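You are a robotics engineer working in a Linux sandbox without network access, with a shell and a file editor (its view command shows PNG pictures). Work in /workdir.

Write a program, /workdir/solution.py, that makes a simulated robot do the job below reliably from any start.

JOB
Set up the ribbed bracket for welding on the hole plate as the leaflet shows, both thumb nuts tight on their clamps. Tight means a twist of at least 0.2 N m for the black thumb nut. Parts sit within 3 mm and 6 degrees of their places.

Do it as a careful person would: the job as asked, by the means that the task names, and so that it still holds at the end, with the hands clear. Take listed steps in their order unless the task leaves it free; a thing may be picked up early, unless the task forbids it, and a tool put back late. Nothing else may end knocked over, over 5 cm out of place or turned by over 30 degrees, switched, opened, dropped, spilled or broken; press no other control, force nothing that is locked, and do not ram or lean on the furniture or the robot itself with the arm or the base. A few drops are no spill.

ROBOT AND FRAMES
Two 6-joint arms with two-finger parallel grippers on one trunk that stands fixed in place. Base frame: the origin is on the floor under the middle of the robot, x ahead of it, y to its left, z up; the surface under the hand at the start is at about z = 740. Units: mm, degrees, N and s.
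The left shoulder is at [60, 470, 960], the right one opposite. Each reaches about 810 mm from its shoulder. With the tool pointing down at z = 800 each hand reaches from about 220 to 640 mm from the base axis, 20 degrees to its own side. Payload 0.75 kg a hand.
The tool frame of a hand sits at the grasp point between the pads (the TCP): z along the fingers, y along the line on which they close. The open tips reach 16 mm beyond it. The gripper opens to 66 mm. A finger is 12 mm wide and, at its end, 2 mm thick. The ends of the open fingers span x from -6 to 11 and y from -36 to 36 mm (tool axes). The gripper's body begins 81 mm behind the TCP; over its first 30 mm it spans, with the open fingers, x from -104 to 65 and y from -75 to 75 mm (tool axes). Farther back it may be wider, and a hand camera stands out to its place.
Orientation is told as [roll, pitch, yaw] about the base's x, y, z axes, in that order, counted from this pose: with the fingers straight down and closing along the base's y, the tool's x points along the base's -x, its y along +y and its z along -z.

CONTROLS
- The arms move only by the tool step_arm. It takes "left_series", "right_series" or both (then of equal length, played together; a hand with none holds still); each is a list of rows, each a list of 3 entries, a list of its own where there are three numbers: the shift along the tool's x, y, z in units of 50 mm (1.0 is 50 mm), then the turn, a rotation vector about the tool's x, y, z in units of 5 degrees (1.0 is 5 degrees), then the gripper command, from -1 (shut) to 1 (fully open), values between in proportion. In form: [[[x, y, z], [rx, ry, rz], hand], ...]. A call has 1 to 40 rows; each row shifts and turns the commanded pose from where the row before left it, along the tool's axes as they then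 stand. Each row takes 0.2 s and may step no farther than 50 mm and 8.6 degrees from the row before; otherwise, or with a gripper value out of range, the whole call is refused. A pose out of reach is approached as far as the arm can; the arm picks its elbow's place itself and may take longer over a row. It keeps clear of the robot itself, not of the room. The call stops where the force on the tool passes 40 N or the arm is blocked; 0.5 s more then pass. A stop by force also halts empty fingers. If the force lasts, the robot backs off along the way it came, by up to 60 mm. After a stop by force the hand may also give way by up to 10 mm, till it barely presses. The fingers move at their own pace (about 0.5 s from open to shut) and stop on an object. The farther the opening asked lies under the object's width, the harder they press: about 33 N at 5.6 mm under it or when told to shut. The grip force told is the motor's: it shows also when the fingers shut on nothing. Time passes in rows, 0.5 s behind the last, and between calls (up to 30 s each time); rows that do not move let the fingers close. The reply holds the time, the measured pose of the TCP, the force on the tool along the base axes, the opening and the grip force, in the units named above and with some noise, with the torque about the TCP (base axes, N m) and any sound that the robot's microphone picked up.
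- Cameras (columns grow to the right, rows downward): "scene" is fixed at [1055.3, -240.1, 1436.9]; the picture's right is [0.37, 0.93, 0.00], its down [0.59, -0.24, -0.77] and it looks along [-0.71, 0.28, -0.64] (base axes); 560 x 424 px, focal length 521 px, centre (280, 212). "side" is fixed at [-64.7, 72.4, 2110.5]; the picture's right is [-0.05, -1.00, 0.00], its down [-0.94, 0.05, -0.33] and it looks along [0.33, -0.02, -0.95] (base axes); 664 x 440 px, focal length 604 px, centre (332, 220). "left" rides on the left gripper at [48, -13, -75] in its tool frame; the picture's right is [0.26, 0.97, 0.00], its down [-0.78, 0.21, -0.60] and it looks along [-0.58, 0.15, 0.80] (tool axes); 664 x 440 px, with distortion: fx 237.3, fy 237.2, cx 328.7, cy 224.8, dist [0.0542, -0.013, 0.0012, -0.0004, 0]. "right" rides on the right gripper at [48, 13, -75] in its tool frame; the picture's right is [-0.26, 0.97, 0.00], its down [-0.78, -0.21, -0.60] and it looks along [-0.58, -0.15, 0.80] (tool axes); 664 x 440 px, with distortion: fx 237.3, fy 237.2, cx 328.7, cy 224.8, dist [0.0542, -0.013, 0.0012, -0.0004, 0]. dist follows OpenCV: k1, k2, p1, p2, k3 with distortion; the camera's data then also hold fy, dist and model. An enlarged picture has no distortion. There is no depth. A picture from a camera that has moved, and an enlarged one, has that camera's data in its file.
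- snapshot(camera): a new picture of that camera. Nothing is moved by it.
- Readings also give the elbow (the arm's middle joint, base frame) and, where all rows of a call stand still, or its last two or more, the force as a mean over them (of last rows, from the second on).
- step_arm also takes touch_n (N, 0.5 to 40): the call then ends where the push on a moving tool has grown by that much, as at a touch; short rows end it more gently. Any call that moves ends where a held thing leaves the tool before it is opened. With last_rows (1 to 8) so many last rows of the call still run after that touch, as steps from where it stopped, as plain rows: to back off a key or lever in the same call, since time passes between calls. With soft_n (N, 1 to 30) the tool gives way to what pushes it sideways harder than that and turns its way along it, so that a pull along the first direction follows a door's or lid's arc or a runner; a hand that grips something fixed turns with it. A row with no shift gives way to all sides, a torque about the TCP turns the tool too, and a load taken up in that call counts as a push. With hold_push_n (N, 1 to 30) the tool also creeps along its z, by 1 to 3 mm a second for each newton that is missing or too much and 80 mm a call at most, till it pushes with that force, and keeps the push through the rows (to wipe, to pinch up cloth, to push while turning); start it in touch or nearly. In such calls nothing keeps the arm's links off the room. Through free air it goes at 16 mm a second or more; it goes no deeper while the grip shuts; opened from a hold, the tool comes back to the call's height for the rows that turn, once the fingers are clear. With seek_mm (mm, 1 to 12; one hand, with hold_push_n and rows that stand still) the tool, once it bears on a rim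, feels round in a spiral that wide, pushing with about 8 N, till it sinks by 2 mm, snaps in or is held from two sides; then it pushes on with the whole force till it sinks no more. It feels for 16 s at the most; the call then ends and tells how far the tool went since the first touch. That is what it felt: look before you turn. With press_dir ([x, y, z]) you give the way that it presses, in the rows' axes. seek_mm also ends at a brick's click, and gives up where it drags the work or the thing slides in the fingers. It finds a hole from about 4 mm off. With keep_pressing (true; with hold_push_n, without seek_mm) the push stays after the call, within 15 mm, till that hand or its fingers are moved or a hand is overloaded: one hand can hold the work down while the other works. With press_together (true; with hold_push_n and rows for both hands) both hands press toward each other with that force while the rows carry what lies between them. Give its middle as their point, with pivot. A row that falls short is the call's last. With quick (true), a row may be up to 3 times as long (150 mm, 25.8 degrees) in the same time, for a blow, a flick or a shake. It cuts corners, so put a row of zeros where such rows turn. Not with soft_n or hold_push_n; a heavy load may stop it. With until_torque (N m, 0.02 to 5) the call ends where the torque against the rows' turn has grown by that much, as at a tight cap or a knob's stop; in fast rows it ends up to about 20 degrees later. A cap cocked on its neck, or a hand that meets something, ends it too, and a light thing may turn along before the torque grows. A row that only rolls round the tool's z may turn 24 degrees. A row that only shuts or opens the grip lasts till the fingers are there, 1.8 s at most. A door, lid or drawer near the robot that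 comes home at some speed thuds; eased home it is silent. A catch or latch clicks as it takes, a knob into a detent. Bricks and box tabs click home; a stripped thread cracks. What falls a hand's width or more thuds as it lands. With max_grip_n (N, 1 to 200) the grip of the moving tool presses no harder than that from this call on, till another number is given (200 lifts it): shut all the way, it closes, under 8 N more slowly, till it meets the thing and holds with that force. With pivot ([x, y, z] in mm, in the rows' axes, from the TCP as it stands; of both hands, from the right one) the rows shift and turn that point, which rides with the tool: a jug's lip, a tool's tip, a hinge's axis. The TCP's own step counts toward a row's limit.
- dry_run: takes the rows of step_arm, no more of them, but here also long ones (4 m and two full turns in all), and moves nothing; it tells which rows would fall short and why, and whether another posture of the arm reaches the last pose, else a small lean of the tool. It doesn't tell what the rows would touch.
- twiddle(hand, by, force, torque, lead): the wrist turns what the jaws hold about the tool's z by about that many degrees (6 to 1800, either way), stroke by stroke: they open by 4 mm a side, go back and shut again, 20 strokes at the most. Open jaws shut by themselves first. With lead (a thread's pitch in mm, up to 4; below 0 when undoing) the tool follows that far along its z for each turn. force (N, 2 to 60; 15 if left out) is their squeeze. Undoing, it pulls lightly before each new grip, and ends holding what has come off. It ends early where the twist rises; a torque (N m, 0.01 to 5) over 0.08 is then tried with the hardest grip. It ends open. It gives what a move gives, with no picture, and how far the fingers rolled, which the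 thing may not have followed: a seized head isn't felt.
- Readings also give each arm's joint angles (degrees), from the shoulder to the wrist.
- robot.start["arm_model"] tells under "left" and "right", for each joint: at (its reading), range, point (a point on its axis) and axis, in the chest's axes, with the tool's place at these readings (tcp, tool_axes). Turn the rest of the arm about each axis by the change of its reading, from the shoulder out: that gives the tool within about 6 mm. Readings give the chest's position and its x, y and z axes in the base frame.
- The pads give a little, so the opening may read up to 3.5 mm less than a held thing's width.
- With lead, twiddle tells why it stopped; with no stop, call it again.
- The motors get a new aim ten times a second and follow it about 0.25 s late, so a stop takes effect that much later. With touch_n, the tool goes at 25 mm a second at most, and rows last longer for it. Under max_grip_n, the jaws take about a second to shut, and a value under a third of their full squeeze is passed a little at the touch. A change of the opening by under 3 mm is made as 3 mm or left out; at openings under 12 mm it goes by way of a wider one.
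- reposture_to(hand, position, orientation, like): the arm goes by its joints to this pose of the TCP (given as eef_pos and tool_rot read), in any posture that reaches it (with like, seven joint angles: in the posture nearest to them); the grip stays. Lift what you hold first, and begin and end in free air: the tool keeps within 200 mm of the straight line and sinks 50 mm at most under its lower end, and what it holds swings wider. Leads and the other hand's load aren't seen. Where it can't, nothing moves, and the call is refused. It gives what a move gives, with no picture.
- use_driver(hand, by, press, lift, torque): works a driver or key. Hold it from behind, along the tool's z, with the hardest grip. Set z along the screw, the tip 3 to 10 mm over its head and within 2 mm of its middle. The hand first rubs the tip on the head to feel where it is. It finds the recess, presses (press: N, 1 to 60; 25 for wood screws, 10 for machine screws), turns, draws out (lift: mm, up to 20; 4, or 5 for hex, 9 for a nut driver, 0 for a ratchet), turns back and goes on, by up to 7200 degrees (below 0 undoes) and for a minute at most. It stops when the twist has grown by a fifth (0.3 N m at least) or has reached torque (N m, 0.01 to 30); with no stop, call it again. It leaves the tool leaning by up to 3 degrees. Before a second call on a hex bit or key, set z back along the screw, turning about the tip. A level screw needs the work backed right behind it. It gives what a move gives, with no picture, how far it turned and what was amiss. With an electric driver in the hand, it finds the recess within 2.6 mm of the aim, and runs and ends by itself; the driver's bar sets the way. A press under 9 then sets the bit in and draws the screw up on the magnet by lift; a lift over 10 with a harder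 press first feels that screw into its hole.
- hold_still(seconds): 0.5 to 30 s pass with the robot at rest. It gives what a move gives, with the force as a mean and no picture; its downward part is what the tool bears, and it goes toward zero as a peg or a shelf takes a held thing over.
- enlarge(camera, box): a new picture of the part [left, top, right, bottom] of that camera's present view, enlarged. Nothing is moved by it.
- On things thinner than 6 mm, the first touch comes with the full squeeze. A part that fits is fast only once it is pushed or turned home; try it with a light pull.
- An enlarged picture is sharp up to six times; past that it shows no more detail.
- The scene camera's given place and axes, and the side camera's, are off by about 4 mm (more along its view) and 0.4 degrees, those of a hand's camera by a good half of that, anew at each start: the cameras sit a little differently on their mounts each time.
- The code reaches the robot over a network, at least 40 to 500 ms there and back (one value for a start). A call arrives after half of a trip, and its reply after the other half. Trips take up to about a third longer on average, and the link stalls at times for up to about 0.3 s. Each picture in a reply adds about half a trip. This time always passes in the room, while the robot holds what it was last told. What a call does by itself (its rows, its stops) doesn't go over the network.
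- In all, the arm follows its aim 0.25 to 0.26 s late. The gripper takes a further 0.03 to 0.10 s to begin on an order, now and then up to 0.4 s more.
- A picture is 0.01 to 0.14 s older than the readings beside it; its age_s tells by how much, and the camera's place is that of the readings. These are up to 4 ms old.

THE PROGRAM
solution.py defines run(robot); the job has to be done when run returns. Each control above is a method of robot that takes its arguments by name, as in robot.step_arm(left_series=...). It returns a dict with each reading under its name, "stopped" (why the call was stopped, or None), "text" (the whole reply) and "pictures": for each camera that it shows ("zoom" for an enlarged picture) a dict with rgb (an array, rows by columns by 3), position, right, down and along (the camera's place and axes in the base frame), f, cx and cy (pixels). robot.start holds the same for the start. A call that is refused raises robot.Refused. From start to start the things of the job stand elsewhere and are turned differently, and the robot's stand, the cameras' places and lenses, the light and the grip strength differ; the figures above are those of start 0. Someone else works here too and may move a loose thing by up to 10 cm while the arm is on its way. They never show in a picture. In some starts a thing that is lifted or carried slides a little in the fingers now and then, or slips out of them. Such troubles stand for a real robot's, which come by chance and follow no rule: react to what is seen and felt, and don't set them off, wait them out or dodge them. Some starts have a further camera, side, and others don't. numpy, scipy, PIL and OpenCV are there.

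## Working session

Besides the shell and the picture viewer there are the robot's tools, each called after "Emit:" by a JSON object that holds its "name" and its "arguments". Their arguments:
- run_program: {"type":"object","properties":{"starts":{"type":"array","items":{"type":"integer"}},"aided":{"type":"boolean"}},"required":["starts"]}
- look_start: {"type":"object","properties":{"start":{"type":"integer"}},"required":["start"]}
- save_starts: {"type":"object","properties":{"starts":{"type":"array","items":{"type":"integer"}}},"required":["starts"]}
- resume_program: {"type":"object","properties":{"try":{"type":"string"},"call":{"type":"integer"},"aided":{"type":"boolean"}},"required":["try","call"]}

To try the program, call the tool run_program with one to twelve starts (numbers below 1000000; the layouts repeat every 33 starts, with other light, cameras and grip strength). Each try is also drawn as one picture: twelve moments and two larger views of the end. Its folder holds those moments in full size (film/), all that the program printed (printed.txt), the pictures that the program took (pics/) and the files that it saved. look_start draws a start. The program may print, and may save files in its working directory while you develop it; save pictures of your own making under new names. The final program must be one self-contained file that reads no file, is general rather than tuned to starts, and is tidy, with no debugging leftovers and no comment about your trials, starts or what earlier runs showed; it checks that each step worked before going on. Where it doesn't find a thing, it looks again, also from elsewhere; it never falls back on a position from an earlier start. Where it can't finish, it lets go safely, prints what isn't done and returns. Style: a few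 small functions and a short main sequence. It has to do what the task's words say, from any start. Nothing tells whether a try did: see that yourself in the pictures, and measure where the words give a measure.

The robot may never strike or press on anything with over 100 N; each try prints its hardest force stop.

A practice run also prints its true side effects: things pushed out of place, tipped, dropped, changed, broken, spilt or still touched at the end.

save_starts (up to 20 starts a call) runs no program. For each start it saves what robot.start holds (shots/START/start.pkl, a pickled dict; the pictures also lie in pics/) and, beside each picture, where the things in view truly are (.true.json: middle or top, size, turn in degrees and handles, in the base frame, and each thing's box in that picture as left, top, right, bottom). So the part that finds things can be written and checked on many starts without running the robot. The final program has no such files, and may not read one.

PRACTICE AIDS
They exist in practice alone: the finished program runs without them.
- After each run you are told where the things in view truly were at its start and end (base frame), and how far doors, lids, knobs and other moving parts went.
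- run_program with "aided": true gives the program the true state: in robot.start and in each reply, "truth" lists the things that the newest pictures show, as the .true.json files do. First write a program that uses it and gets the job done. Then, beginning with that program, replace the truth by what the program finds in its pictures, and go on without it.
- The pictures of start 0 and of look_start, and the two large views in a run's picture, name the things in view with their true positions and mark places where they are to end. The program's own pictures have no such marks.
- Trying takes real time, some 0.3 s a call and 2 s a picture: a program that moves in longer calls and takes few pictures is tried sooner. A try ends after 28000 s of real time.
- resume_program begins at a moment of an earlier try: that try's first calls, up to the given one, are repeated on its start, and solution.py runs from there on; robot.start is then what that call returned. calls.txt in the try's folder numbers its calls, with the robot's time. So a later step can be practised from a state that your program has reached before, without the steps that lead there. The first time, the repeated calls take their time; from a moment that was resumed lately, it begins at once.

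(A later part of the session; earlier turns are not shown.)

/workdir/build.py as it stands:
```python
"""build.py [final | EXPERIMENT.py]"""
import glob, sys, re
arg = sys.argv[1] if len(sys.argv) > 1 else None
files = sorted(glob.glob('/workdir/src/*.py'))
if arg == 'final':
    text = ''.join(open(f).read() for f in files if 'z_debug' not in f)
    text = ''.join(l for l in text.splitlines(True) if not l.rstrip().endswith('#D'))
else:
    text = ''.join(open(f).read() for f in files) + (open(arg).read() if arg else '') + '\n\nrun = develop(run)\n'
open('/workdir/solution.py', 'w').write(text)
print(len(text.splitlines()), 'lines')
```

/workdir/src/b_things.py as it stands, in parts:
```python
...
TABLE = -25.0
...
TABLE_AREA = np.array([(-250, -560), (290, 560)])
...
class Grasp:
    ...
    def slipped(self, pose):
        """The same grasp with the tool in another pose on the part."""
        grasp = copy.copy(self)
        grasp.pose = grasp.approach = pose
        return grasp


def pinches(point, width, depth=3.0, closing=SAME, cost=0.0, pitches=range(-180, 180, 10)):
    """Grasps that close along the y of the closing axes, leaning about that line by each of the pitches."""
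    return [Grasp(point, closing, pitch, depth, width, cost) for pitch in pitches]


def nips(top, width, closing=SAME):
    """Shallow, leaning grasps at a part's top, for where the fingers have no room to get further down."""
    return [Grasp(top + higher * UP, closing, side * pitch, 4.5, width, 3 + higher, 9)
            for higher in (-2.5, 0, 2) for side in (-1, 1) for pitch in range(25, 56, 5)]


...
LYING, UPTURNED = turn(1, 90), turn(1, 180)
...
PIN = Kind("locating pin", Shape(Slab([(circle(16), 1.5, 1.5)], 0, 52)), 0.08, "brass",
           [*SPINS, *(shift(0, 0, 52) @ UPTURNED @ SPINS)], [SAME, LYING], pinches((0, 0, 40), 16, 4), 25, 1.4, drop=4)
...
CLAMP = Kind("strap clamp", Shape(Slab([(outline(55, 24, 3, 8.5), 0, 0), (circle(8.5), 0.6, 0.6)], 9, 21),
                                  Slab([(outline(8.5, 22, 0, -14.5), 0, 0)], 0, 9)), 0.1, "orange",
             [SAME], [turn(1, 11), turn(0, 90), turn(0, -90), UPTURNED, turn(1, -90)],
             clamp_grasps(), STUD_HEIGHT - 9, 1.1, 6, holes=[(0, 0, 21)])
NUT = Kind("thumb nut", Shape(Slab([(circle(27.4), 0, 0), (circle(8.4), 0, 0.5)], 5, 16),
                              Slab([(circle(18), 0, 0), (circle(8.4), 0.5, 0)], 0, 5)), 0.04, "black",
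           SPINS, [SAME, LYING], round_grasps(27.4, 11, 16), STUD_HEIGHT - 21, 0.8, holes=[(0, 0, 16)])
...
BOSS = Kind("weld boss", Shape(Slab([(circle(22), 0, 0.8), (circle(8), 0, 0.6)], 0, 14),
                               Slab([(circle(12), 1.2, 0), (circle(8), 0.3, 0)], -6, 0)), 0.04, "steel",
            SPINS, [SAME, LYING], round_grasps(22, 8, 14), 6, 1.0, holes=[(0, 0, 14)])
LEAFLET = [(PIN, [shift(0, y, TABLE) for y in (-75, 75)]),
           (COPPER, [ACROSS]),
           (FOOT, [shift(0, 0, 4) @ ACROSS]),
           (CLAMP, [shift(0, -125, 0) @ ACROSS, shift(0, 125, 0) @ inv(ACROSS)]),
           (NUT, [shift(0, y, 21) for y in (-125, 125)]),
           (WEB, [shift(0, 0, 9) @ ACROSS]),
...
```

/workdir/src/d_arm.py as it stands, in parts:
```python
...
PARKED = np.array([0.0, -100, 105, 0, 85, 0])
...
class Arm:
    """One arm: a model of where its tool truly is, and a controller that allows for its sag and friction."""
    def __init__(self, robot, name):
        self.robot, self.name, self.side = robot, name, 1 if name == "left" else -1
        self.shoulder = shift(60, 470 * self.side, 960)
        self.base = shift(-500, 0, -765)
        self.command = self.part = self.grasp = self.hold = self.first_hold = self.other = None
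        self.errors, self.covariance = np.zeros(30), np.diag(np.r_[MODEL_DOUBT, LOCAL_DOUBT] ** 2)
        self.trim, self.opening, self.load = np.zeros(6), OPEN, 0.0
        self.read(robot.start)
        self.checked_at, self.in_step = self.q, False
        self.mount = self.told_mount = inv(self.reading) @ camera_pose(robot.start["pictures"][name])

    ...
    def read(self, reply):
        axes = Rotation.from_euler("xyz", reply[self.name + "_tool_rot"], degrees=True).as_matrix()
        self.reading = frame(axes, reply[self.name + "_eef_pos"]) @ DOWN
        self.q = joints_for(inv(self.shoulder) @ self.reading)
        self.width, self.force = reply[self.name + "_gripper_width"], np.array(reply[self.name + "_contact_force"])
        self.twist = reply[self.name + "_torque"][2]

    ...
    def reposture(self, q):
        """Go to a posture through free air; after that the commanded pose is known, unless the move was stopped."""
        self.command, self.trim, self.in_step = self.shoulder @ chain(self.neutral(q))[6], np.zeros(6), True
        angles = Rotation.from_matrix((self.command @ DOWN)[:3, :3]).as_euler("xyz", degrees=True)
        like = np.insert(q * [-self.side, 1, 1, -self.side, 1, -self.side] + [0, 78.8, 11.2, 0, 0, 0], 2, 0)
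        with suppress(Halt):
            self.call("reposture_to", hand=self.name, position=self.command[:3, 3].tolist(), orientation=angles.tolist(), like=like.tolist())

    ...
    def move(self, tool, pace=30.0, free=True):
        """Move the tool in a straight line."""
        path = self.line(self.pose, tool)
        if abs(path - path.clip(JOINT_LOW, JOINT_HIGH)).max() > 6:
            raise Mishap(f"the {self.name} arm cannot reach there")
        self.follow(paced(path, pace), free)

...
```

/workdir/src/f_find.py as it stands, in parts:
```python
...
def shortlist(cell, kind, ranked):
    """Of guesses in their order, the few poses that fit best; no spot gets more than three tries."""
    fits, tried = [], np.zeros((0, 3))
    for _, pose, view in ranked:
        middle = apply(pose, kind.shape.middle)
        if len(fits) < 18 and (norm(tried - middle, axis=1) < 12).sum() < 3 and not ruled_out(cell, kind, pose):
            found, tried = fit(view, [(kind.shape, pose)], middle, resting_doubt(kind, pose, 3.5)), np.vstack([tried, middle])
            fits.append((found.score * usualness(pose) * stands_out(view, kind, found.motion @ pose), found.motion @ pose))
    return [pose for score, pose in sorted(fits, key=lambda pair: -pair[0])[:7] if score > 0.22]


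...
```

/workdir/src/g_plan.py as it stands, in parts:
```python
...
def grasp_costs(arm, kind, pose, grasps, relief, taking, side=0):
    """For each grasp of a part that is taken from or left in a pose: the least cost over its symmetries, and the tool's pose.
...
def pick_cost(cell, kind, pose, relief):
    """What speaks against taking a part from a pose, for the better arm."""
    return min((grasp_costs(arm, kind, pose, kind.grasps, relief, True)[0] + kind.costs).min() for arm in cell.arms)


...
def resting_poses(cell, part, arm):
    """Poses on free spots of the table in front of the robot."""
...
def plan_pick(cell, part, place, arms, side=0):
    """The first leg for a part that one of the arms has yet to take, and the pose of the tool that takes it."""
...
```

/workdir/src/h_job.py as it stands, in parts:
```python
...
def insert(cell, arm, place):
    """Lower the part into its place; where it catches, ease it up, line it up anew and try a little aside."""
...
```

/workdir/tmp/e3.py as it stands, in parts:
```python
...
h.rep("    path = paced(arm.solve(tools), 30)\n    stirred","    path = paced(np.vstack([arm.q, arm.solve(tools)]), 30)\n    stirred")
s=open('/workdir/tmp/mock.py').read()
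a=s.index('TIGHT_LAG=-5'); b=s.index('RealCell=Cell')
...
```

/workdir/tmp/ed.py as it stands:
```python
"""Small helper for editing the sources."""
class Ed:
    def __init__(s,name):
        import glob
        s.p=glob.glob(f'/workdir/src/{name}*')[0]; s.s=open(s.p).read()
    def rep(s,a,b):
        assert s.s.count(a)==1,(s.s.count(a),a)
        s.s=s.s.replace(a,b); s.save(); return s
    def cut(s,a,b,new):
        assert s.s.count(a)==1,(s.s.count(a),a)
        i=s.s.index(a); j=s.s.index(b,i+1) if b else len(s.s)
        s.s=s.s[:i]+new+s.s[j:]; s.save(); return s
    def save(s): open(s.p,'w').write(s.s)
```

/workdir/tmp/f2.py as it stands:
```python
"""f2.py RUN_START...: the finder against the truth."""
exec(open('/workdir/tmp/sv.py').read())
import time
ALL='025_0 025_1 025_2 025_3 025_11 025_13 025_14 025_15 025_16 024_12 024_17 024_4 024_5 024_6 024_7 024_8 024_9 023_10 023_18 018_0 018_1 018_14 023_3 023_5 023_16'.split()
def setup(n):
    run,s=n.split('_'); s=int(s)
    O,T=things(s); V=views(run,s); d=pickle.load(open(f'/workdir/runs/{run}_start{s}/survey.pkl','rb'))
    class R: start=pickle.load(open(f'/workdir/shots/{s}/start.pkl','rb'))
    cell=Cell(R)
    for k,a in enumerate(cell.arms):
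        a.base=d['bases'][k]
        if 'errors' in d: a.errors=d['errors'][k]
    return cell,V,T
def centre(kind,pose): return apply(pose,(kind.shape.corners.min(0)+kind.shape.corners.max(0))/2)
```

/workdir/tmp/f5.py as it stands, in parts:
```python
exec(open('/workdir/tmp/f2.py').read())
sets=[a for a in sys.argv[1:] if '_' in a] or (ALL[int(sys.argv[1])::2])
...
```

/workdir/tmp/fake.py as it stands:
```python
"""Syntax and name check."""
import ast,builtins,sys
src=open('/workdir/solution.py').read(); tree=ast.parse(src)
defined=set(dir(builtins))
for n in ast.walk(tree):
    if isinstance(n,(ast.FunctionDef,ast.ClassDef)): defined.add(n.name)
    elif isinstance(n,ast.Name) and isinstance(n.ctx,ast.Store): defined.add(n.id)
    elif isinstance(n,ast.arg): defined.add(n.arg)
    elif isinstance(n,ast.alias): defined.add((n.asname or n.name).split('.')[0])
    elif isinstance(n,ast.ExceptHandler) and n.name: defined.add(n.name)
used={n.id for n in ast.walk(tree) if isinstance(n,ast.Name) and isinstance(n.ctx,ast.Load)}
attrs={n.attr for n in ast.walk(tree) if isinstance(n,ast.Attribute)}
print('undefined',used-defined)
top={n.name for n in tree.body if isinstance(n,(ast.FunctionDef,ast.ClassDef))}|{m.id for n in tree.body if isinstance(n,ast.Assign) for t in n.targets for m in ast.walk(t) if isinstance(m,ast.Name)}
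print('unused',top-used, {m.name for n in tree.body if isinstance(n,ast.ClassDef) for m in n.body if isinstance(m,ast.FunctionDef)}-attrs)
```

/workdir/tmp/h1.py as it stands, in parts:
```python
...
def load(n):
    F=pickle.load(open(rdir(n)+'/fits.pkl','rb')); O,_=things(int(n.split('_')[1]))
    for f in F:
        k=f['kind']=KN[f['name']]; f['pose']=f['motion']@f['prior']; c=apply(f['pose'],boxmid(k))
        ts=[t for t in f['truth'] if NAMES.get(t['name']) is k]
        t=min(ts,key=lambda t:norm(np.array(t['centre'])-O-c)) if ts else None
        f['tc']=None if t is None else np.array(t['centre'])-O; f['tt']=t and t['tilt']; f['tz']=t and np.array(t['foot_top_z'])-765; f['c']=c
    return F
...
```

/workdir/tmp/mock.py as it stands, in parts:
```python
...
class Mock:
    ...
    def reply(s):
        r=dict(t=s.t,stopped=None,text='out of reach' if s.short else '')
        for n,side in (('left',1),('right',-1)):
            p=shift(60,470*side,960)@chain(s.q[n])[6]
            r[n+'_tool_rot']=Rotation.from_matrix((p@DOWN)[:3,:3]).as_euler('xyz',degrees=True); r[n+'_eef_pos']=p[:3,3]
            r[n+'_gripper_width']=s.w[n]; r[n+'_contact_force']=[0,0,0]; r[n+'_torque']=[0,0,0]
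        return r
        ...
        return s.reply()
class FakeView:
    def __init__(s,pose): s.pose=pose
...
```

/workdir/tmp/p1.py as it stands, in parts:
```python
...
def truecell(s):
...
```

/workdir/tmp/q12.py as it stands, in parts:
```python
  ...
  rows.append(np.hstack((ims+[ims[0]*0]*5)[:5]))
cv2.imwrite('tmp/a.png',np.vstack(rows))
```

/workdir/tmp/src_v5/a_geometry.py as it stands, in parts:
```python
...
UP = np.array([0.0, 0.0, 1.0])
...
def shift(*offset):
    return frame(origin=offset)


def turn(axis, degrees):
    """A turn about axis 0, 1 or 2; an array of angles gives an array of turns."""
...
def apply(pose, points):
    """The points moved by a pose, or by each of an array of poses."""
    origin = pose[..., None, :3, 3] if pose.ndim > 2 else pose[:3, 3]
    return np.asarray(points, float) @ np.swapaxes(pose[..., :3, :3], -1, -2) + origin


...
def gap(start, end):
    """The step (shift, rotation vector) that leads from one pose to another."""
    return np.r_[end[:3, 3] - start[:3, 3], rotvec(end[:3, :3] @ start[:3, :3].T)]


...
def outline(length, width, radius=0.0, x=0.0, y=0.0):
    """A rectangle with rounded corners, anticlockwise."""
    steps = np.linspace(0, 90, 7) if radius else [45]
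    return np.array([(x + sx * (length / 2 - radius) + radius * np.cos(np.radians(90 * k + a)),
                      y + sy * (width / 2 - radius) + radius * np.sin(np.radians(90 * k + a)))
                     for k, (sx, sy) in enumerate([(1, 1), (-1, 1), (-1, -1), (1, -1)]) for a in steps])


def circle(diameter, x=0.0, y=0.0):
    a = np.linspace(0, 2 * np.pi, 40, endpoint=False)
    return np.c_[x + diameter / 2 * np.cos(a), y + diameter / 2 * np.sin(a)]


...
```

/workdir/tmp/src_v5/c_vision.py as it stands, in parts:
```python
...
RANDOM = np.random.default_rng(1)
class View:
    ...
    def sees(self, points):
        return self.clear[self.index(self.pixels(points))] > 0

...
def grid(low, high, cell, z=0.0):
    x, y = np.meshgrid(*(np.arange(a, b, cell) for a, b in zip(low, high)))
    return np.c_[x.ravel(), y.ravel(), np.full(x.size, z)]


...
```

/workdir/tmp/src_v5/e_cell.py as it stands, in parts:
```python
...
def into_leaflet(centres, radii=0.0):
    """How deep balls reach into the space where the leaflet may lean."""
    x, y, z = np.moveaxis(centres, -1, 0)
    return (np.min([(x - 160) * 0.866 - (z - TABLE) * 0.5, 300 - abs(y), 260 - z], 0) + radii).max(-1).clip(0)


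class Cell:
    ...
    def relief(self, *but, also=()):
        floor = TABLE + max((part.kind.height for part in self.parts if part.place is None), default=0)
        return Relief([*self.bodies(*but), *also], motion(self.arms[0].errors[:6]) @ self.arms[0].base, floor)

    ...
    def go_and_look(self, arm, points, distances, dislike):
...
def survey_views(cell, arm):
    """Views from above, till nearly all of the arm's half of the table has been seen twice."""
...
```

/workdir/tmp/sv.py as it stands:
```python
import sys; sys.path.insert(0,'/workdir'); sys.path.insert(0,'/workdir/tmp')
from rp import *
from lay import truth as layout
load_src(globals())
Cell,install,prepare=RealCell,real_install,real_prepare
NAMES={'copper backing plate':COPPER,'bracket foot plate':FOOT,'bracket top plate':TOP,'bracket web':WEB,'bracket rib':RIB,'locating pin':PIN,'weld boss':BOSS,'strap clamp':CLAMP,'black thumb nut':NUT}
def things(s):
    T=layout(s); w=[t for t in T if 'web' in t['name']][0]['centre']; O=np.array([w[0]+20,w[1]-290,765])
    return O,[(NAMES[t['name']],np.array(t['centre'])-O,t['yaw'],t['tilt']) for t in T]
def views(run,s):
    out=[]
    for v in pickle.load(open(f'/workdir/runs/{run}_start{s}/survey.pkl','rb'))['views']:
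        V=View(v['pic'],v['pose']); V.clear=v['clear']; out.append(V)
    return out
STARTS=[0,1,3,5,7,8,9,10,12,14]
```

```bash
cd /workdir; export OMP_NUM_THREADS=1; cat > tmp/e9.py <<'E'
import sys; sys.path.insert(0,'/workdir/tmp')
from ed import Ed
f=Ed('f')
f.rep("(norm(tried - middle, axis=1) < 12).sum() < 3","(norm(tried - middle, axis=1) < 0.8 * kind.shape.radius).sum() < 4")
f.rep("no spot gets more than three tries","no spot gets more than four tries")
f.rep("[:7] if score > 0.22]","[:9] if score > 0.22]")
E
python3 tmp/e9.py; cat > tmp/q14.py <<'E'
exec(open('/workdir/tmp/mock.py').read().split("class FakeView")[0])
lens=pickle.load(open('/workdir/shots/0/start.pkl','rb'))['pictures']['left']
def picture(arm,points):
    pose=arm.pose@arm.mount; local=apply(inv(pose),points); size=np.array([664,440])
    pixels=(local[:,:2]/np.maximum(local[:,2:],1.)*lens['f']*1.02+[lens['cx'],lens['cy']]).clip(0,size)
    half=size/2*np.clip(((np.ptp(pixels,axis=0)+16)/size).max(),1/6,1); centre=np.clip((pixels.min(0)+pixels.max(0))/2,half,size-half); k=size[0]/2/half[0]
    return dict(rgb=np.zeros((440,664,3),np.uint8),f=lens['f']*k/1.02,cx=(lens['cx']-centre[0]+half[0])*k,cy=(lens['cy']-centre[1]+half[1])*k)
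Arm.picture=picture
ims=[]
for s in map(int,sys.argv[1].split(',')):
    cell=truecell(s); ROBOT=Mock(cell.robot.start); ROBOT.cell=cell; ROBOT.short=False; cell.robot=ROBOT
    for p in cell.parts: p.pose=None
    for a in cell.arms: a.robot=ROBOT; a.read(ROBOT.reply()); a.reposture(PARKED)
    t=time.process_time(); V=[list(survey_views(cell,a)) for a in cell.arms]
    g=grid(*TABLE_AREA,4,TABLE+10); cnt=sum(v.sees(g).astype(int) for v in V[0]+V[1]).reshape(len(np.arange(-560,560,4)),-1)
    print(s,[len(v) for v in V],'t',round(ROBOT.t),'cpu',round(time.process_time()-t),'scale',np.percentile([v.f/v.pose[2,3] for v in V[0]+V[1]],[0,50,100]))
    ims.append(np.array([[0,0,255],[0,200,255],[0,200,0],[0,120,0],[0,80,0]],np.uint8)[cnt.clip(0,4)].transpose(1,0,2)[::-1,::-1])
cv2.imwrite('tmp/a.png',cv2.resize(np.vstack([np.hstack(ims[i:i+2]) for i in range(0,len(ims),2)]),None,fx=2,fy=2,interpolation=cv2.INTER_NEAREST))
E
python3 tmp/f5.py 025_1 025_11 025_3 > tmp/o1.txt & python3 tmp/q14.py 0,1,14,3; wait; cat tmp/o1.txt
```

```text
0 [13, 14] t 103 cpu 4 scale [1.19 1.23 1.45]
1 [13, 15] t 110 cpu 4 scale [1.2  1.25 1.86]
14 [15, 15] t 111 cpu 4 scale [1.2  1.3  1.86]
3 [15, 17] t 120 cpu 4 scale [1.19 1.25 1.45]
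025_1 25s web .39/.00 rib .37/.00 foot .71/.46 top .68/.41 copp .69/.00 clam .61/.25 pin .65/.20 nut .64/.43 boss .43/.26
025_11 24s web .39/.00 rib .48/.00 foot .66/.55 top .62/.59 copp .73/.29 clam .61/.39 pin .77/.13 nut .68/.41 boss .46/.37
025_3 21s web .38/.00 rib .36/.00 foot .63/.44 top .65/.38 copp .66/.30 clam .68/.34 pin .59/.21 nut .59/.32 boss .45/.39
```

View /workdir/tmp/a.png

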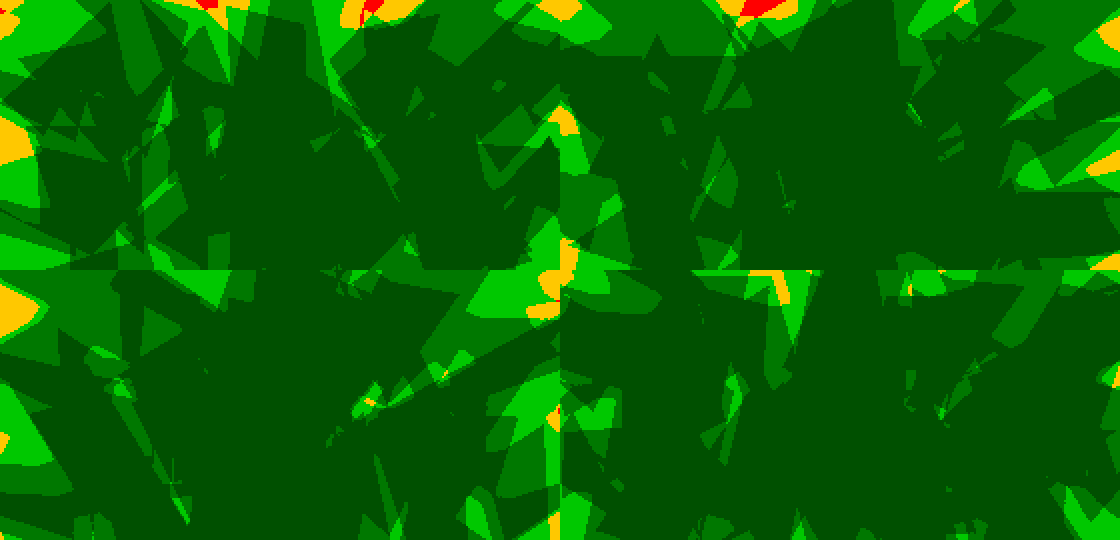

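```bash
cd /workdir; export OMP_NUM_THREADS=1; cat > tmp/e9.py <<'E'
import sys; sys.path.insert(0,'/workdir/tmp')
from ed import Ed
f=Ed('e')
f.cut("def survey_views",None,'''def survey_views(cell, arm):
    """Views from above, till nearly all of the arm's half of the table has been seen twice."""
    spots = grid(*TABLE_AREA, 20, TABLE + 10)
    spots = spots[(arm.side * spots[:, 1] > 0) & (into_leaflet(spots[:, None] - [50, 0, 0]) == 0)]
    patches, nearness = spots[:, None] + np.c_[circle(24)[::10], np.zeros(4)], np.exp(-(norm(spots - spots[:, None], axis=2) / 90) ** 2)
    owed = np.where((abs(spots[:, 1]) < 480) & (spots[:, 0] < 220), 2, 1)
    while (need := nearness @ owed.clip(0) ** 2).max() > 11:
        target = np.argmax(need * RANDOM.uniform(0.9, 1, len(spots)))
        view = cell.go_and_look(arm, np.c_[outline(240, 240), np.zeros(4)] + spots[target], (330, 400, 480), looking_down)
        owed -= (nearness[target] > 0.9) | (view.sees(patches).all(1) if view else nearness[target] > 0.6)
        if view:
            yield view
''')
E
python3 tmp/e9.py;  python3 tmp/q14.py 0,1,14,3,2,19
```

```text
0 [10, 11] t 80 cpu 3 scale [1.19 1.22 1.55]
1 [10, 11] t 77 cpu 3 scale [1.2  1.25 1.53]
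14 [10, 9] t 72 cpu 2 scale [1.19 1.26 1.44]
3 [10, 10] t 75 cpu 2 scale [1.19 1.24 1.54]
2 [11, 10] t 80 cpu 2 scale [1.21 1.24 1.35]
19 [12, 12] t 94 cpu 3 scale [1.19 1.22 1.45]
```

View /workdir/tmp/a.png

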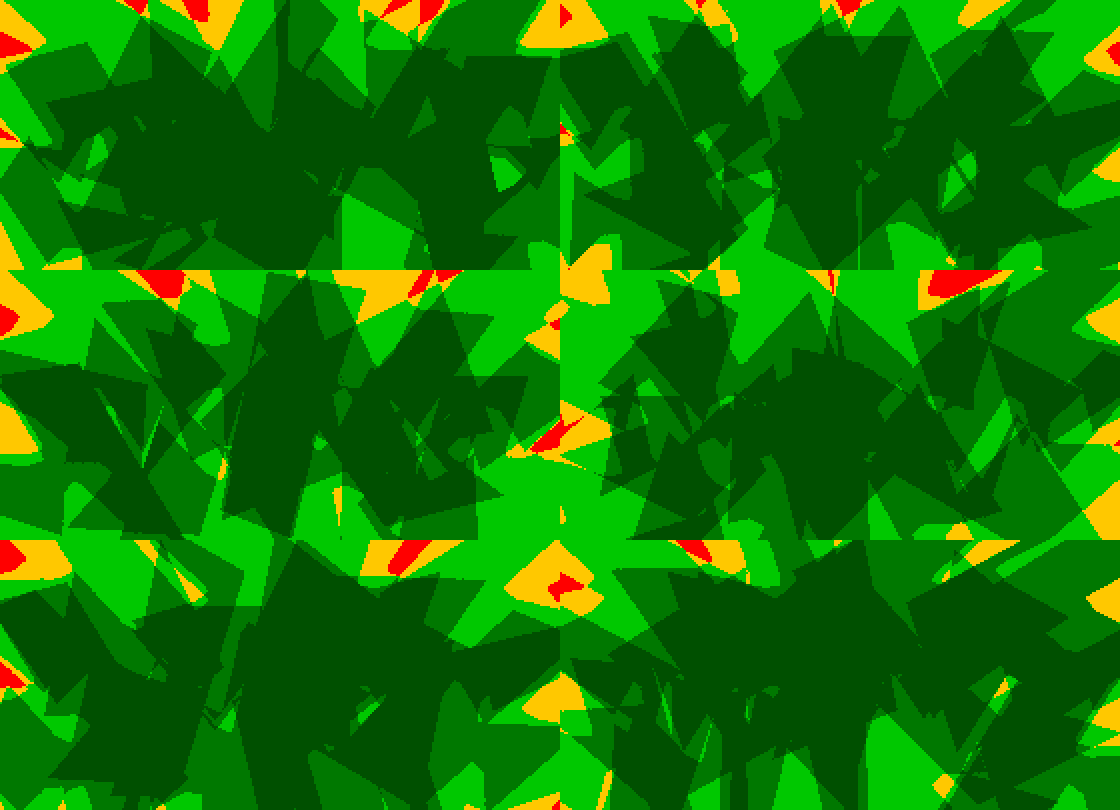

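```bash
cd /workdir; export OMP_NUM_THREADS=1; (python3 tmp/mock.py 11,10 0.03 > tmp/o1.txt 2>&1 & python3 tmp/mock.py 14,3 0.03 > tmp/o2.txt 2>&1; wait); grep -hE "START|Error|Trace|File|tow|GAVE" tmp/o1.txt tmp/o2.txt; python3 build.py; python3 tmp/fake.py; free -m; df -h /workdir | tail -1
```

```text
4 tow strap clamp right [ 131.6 -108.3   -6.1] [  9.3 -28.5   0. ] 50
483 GAVE UP a thumb nut could not be fitted: no hand can take the thumb nut
START 11 sim time 490 cpu 33 left ['thumb nut', 'web', 'rib', 'rib', 'rib', 'rib', 'top plate', 'weld boss', 'weld boss']
228 GAVE UP a thumb nut could not be fitted: no hand can take the thumb nut
START 10 sim time 234 cpu 10 left ['thumb nut', 'thumb nut', 'web', 'rib', 'rib', 'rib', 'rib', 'top plate', 'weld boss', 'weld boss']
729 tow top plate right [ 123.  -297.4   -4.8] [-85.   0.   0.] 40
START 14 sim time 892 cpu 23 left []
START 3 sim time 772 cpu 13 left []
2199 lines
undefined set()
unused {'LOG'} {'__getattr__', '__init__'}
               total        used        free      shared  buff/cache   available
Mem:            3984         394        3205          13         622        3590
Swap:              0           0           0
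/dev/vda        252G  5.8G   76G   8% /
```

```bash
cd /workdir; cat tmp/o1.txt | cut -c1-150 | awk 'NR<60'
```

```text
4 tow strap clamp right [ 131.6 -108.3   -6.1] [  9.3 -28.5   0. ] 50
42 plan thumb nut 16.9 ('left', 'set down', array([ 0.,  0., 14.]), 27.4, 41, 40)
62 leg thumb nut 7.8 set down
81 plan locating pin 1.3 ('right', 'fit', array([ 0.,  0., 40.]), 16, 20, 20)
97 leg locating pin 0.9 fit
115 plan locating pin 0.7 ('left', 'fit', array([ 0.,  0., 40.]), 16, 20, 20)
134 leg locating pin 0.4 fit
151 plan copper plate 6.9 ('right', 'fit', array([7., 0., 2.]), 56, 45, 45)
167 leg copper plate 4.3 fit
191 plan foot plate 7.1 ('right', 'fit', array([7. , 0. , 2.5]), 56, 40, 40)
205 leg foot plate 5.4 fit
225 plan strap clamp 16.5 ('right', 'set down', array([ 8.5,  0. , 17.5]), 55, 41, 41)
253 leg strap clamp inf None
253 MISHAP the strap clamp cannot be brought to its place 
256 leg strap clamp inf None
256 MISHAP the strap clamp cannot be brought to its place 
267 plan strap clamp 15.4 ('right', 'set down', array([ 8.5,  0. , 17.5]), 55, 41, 41)
280 leg strap clamp 9.4 set down
296 plan strap clamp 2.1 ('right', 'fit', array([ 6. ,  0. , 15.5]), 24, 9, 20)
308 leg strap clamp 0.9 fit
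327 plan strap clamp 0.8 ('left', 'fit', array([ 6. ,  0. , 15.5]), 24, 20, 20)
346 leg strap clamp 0.4 fit
363 plan thumb nut 2.1 ('right', 'fit', array([ 0.,  0., 11.]), 27.4, 30, 30)
379 leg thumb nut 0.8 fit
386 nut 2.4 26 8 [-0.   0.  -5.2 -0.   0.   0. ]
406 plan thumb nut 1.1 ('right', 'fit', array([ 0.,  0., 11.]), 27.4, 20, 20)
424 nut -1.4 22 6 [ 0.  -0.1 -5.  -0.  -0.   0. ]
458 plan thumb nut 0.5 ('left', 'fit', array([ 0.,  0., 11.]), 27.4, 15, 15)
474 MISHAP the thumb nut lies the other way up 
476 plan thumb nut inf None
476 MISHAP no hand can take the thumb nut 
478 plan thumb nut inf None
478 MISHAP no hand can take the thumb nut 
481 plan thumb nut inf None
481 MISHAP no hand can take the thumb nut 
483 plan thumb nut inf None
483 MISHAP no hand can take the thumb nut 
Stopped, as a thumb nut could not be fitted: no hand can take the thumb nut. Not fitted: thumb nut, web, rib, rib, rib, rib, top plate, weld boss, wel
483 GAVE UP a thumb nut could not be fitted: no hand can take the thumb nut
START 11 sim time 490 cpu 33 left ['thumb nut', 'web', 'rib', 'rib', 'rib', 'rib', 'top plate', 'weld boss', 'weld boss']
4 plan locating pin 0.7 ('right', 'fit', array([ 0.,  0., 40.]), 16, 20, 20)
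16 leg locating pin 0.3 fit
33 plan locating pin 0.4 ('left', 'fit', array([ 0.,  0., 40.]), 16, 10, 10)
48 leg locating pin 0.2 fit
68 plan copper plate 3.1 ('right', 'fit', array([0., 0., 2.]), 56, 30, 30)
87 leg copper plate 1.9 fit
109 plan foot plate 2.6 ('right', 'fit', array([0. , 0. , 2.5]), 56, 30, 30)
123 leg foot plate 1.8 fit
140 plan strap clamp 2.3 ('right', 'fit', array([ 6. ,  0. , 15.5]), 24, 19, 30)
155 leg strap clamp 0.7 fit
177 plan strap clamp 0.1 ('left', 'fit', array([ 6. ,  0. , 15.5]), 24, 1, 10)
192 leg strap clamp 0.1 fit
210 plan thumb nut 0.2 ('right', 'fit', array([ 0.,  0., 11.]), 27.4, 10, 10)
218 MISHAP the thumb nut lies the other way up 
220 plan thumb nut inf None
220 MISHAP no hand can take the thumb nut 
223 plan thumb nut inf None
223 MISHAP no hand can take the thumb nut 
225 plan thumb nut inf None
```

```bash
cd /workdir; export OMP_NUM_THREADS=1; cat > tmp/q15.py <<'E'
src=open('/workdir/tmp/mock.py').read()
a,b=src.split("wake_up=survey=")
exec(a)
real_plan=plan_carry
def plan_carry(cell,arm,place):
    leg=real_plan(cell,arm,place)
    if arm.part.kind is CLAMP:
        g=arm.grasp.slipped(inv(arm.hold)); print('hold vs grasp',gap(arm.grasp.pose,g.pose),leg.cost)
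        if not leg.arm:
          for pose in list(resting_poses(cell,arm.part,arm))[:24]:
            print(pose[:3,3].round(),[grasp_costs(arm,CLAMP,pose,[x],r,False)[0].round(1) for x in (arm.grasp,g) for r in (None,cell.relief(arm.part),cell.relief(arm.part,also=[(CLAMP.shape,pose)]))])
        sys.exit()
    return leg
exec("wake_up=survey="+b)
E
python3 tmp/q15.py 11 0.03; cat > tmp/q16.py <<'E'
exec(open('/workdir/tmp/p1.py').read().split("if __name__")[0])
for s in (10,):
  for kind in (NUT,BOSS,PIN,CLAMP):
   for rest in ([UPTURNED,LYING] if kind is not CLAMP else [turn(0, 90), turn(0, -90), UPTURNED, turn(1, -90)]):
    out=[]
    for yaw in (0,50,100,200):
      cell=truecell(s); part=[p for p in cell.parts if p.kind is kind][0]
      R=turn(2,yaw)@rest; part.pose=shift(-110,-180,TABLE-apply(R,kind.shape.corners)[:,2].min())@R
      leg,tool=plan_pick(cell,part,dict(LEAFLET)[kind][0],cell.arms); out.append(f"{leg.cost:.1f} {leg.then} pick {pick_cost(cell,kind,part.pose,cell.relief()):.1f}")
    print(kind.name,rest[2,:3].round(),out)
E
python3 tmp/q16.py
```

```text
4 tow strap clamp right [ 131.6 -108.3   -6.1] [  9.3 -28.5   0. ] 50
42 plan thumb nut 16.9 ('left', 'set down', array([ 0.,  0., 14.]), 27.4, 41, 40)
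62 leg thumb nut 7.8 set down
81 plan locating pin 1.3 ('right', 'fit', array([ 0.,  0., 40.]), 16, 20, 20)
97 leg locating pin 0.9 fit
115 plan locating pin 0.7 ('left', 'fit', array([ 0.,  0., 40.]), 16, 20, 20)
134 leg locating pin 0.4 fit
151 plan copper plate 6.9 ('right', 'fit', array([7., 0., 2.]), 56, 45, 45)
167 leg copper plate 4.3 fit
191 plan foot plate 7.1 ('right', 'fit', array([7. , 0. , 2.5]), 56, 40, 40)
205 leg foot plate 5.4 fit
225 plan strap clamp 16.5 ('right', 'set down', array([ 8.5,  0. , 17.5]), 55, 41, 41)
hold vs grasp [-0.    0.04 -3.99  0.01  0.01 -0.01] inf
[-194. -112.  -27.] [array([inf]), array([inf]), array([inf]), array([inf]), array([inf]), array([inf])]
[-158. -112.  -27.] [array([inf]), array([inf]), array([inf]), array([inf]), array([inf]), array([inf])]
[-146. -136.  -27.] [array([inf]), array([inf]), array([inf]), array([inf]), array([inf]), array([inf])]
[-132. -118.  -27.] [array([2.8]), array([3.5]), array([3.5]), array([2.8]), array([inf]), array([inf])]
[-132. -118.  -27.] [array([2.8]), array([3.5]), array([3.5]), array([2.8]), array([inf]), array([inf])]
[-144. -142.  -27.] [array([1.5]), array([2.2]), array([2.2]), array([1.5]), array([inf]), array([inf])]
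[-114. -120.  -27.] [array([1.4]), array([inf]), array([inf]), array([1.4]), array([inf]), array([inf])]
[-198.   96.  -27.] [array([inf]), array([inf]), array([inf]), array([inf]), array([inf]), array([inf])]
[-138. -144.  -27.] [array([1.4]), array([3.]), array([3.]), array([1.4]), array([inf]), array([inf])]
[-156. -130.  -27.] [array([4.]), array([4.7]), array([4.7]), array([4.]), array([inf]), array([inf])]
[-180.   86.  -27.] [array([1.4]), array([2.1]), array([2.1]), array([1.4]), array([inf]), array([inf])]
[-132. -142.  -27.] [array([4.8]), array([5.5]), array([5.5]), array([4.9]), array([inf]), array([inf])]
[-166. -112.  -27.] [array([2.8]), array([3.5]), array([3.5]), array([2.9]), array([inf]), array([inf])]
[-118. -112.  -27.] [array([1.8]), array([2.5]), array([2.5]), array([1.8]), array([inf]), array([inf])]
[-130. -136.  -27.] [array([2.]), array([2.7]), array([2.7]), array([2.]), array([inf]), array([inf])]
[-180. -118.  -27.] [array([1.7]), array([2.4]), array([2.4]), array([1.7]), array([inf]), array([inf])]
[-120. -106.  -27.] [array([1.4]), array([2.1]), array([2.1]), array([1.4]), array([inf]), array([inf])]
[-132. -130.  -27.] [array([1.5]), array([2.2]), array([2.2]), array([1.6]), array([inf]), array([inf])]
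[-114. -104.  -27.] [array([inf]), array([inf]), array([inf]), array([inf]), array([inf]), array([inf])]
[-198.  112.  -27.] [array([inf]), array([inf]), array([inf]), array([inf]), array([inf]), array([inf])]
[-138. -128.  -27.] [array([4.4]), array([5.1]), array([5.1]), array([4.6]), array([inf]), array([inf])]
[-192. -118.  -27.] [array([inf]), array([inf]), array([inf]), array([inf]), array([inf]), array([inf])]
[-168. -118.  -27.] [array([inf]), array([inf]), array([inf]), array([inf]), array([inf]), array([inf])]
[-144. -130.  -27.] [array([inf]), array([inf]), array([inf]), array([inf]), array([inf]), array([inf])]
thumb nut [-0.  0. -1.] ['inf None pick 0.8', 'inf None pick 0.8', 'inf None pick 0.8', 'inf None pick 0.8']
thumb nut [-1.  0.  0.] ['6.7 fit pick 0.2', '6.7 fit pick 0.0', '4.9 fit pick 0.0', '5.1 fit pick 0.4']
weld boss [-0.  0. -1.] ['21.3 set down pick 0.2', '21.3 set down pick 0.2', '21.3 set down pick 0.2', '21.3 set down pick 0.2']
weld boss [-1.  0.  0.] ['4.1 fit pick 0.0', '4.1 fit pick 0.0', '3.8 fit pick 0.0', '5.8 fit pick 0.4']
locating pin [-0.  0. -1.] ['0.7 fit pick 0.0', '0.7 fit pick 0.0', '0.7 fit pick 0.0', '0.7 fit pick 0.0']
locating pin [-1.  0.  0.] ['4.3 fit pick 0.0', '16.3 set down pick 0.0', '4.3 fit pick 0.0', '6.5 fit pick 0.6']
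strap clamp [0. 1. 0.] ['6.4 fit pick 3.0', '21.4 set down pick 3.0', '7.5 fit pick 3.0', '6.6 fit pick 3.0']
strap clamp [ 0. -1.  0.] ['28.5 set down pick 3.0', '13.6 set down pick 3.0', '25.6 set down pick 3.0', '13.5 set down pick 3.0']
strap clamp [-0.  0. -1.] ['13.8 set down pick 1.0', '13.6 set down pick 0.7', '13.3 set down pick 0.4', '13.6 set down pick 0.7']
strap clamp [1. 0. 0.] ['13.1 set down pick 0.0', '19.0 set down pick 0.0', '11.8 set down pick 0.0', '19.2 set down pick 0.0']
```

```bash
cd /workdir; export OMP_NUM_THREADS=1; cat > tmp/e9.py <<'E'
import sys; sys.path.insert(0,'/workdir/tmp')
from ed import Ed
b=Ed('b')
b.rep('''    return pinches((0, 0, middle), diameter, 3, pitches=range(-180, 180, 5)) + nips(top * UP, diameter) + askew
''','''    return (pinches(middle * UP, diameter, pitches=range(-110, 111, 5)) + pinches((top - 8) * UP, diameter, pitches=range(115, 246, 5))
            + nips(top * UP, diameter) + askew)
''')
g=Ed('g')
g.rep("grasp_costs(arm, kind, pose, grasps, relief, False, -aloft)","grasp_costs(arm, kind, shift(0, 0, 3) @ pose, grasps, relief, False, -aloft)")
h=Ed('h')
h.rep("arm.move(shift(0, 0, -5) @ tool, 5, free=False)","arm.move(shift(0, 0, -8) @ tool, 5, free=False)")
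E
python3 tmp/e9.py; python3 tmp/q16.py | head -4;  (python3 tmp/mock.py 11,10 0.0 > tmp/o1.txt 2>&1 & python3 tmp/mock.py 14,3 0.03 > tmp/o2.txt 2>&1; wait); grep -hE "START|Error|Trace|File|tow|GAVE|MISHAP" tmp/o1.txt tmp/o2.txt; python3 build.py; python3 tmp/fake.py
```

```text
thumb nut [-0.  0. -1.] ['20.6 set down pick 0.0', '20.6 set down pick 0.0', '20.6 set down pick 0.0', '20.6 set down pick 0.0']
thumb nut [-1.  0.  0.] ['6.7 fit pick 0.2', '6.7 fit pick 0.0', '4.9 fit pick 0.0', '5.1 fit pick 0.4']
weld boss [-0.  0. -1.] ['19.2 set down pick 0.0', '19.2 set down pick 0.0', '19.2 set down pick 0.0', '19.2 set down pick 0.0']
weld boss [-1.  0.  0.] ['4.1 fit pick 0.0', '4.1 fit pick 0.0', '3.8 fit pick 0.0', '5.8 fit pick 0.4']
4 tow strap clamp right [ 131.6 -108.3   -6.1] [  9.3 -28.5   0. ] 50
START 11 sim time 849 cpu 28 left []
START 10 sim time 778 cpu 15 left []
729 tow top plate right [ 123.  -297.4   -4.8] [-85.   0.   0.] 40
START 14 sim time 892 cpu 23 left []
START 3 sim time 772 cpu 13 left []
2200 lines
undefined set()
unused {'LOG'} {'__getattr__', '__init__'}
```

```bash
cd /workdir; ls; wc -l solution.py src/*
```

```text
__pycache__
build.py
dev.py
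exp
kin.py
lg.sh
mont.py
ov.py
pics
rp.py
runs
shots
solution.py
src
start0
tmp
  2200 solution.py
   213 src/a_geometry.py
   259 src/b_things.py
   222 src/c_vision.py
   323 src/d_arm.py
   219 src/e_cell.py
   105 src/f_find.py
   197 src/g_plan.py
   466 src/h_job.py
   193 src/z_debug.py
  4397 total
```

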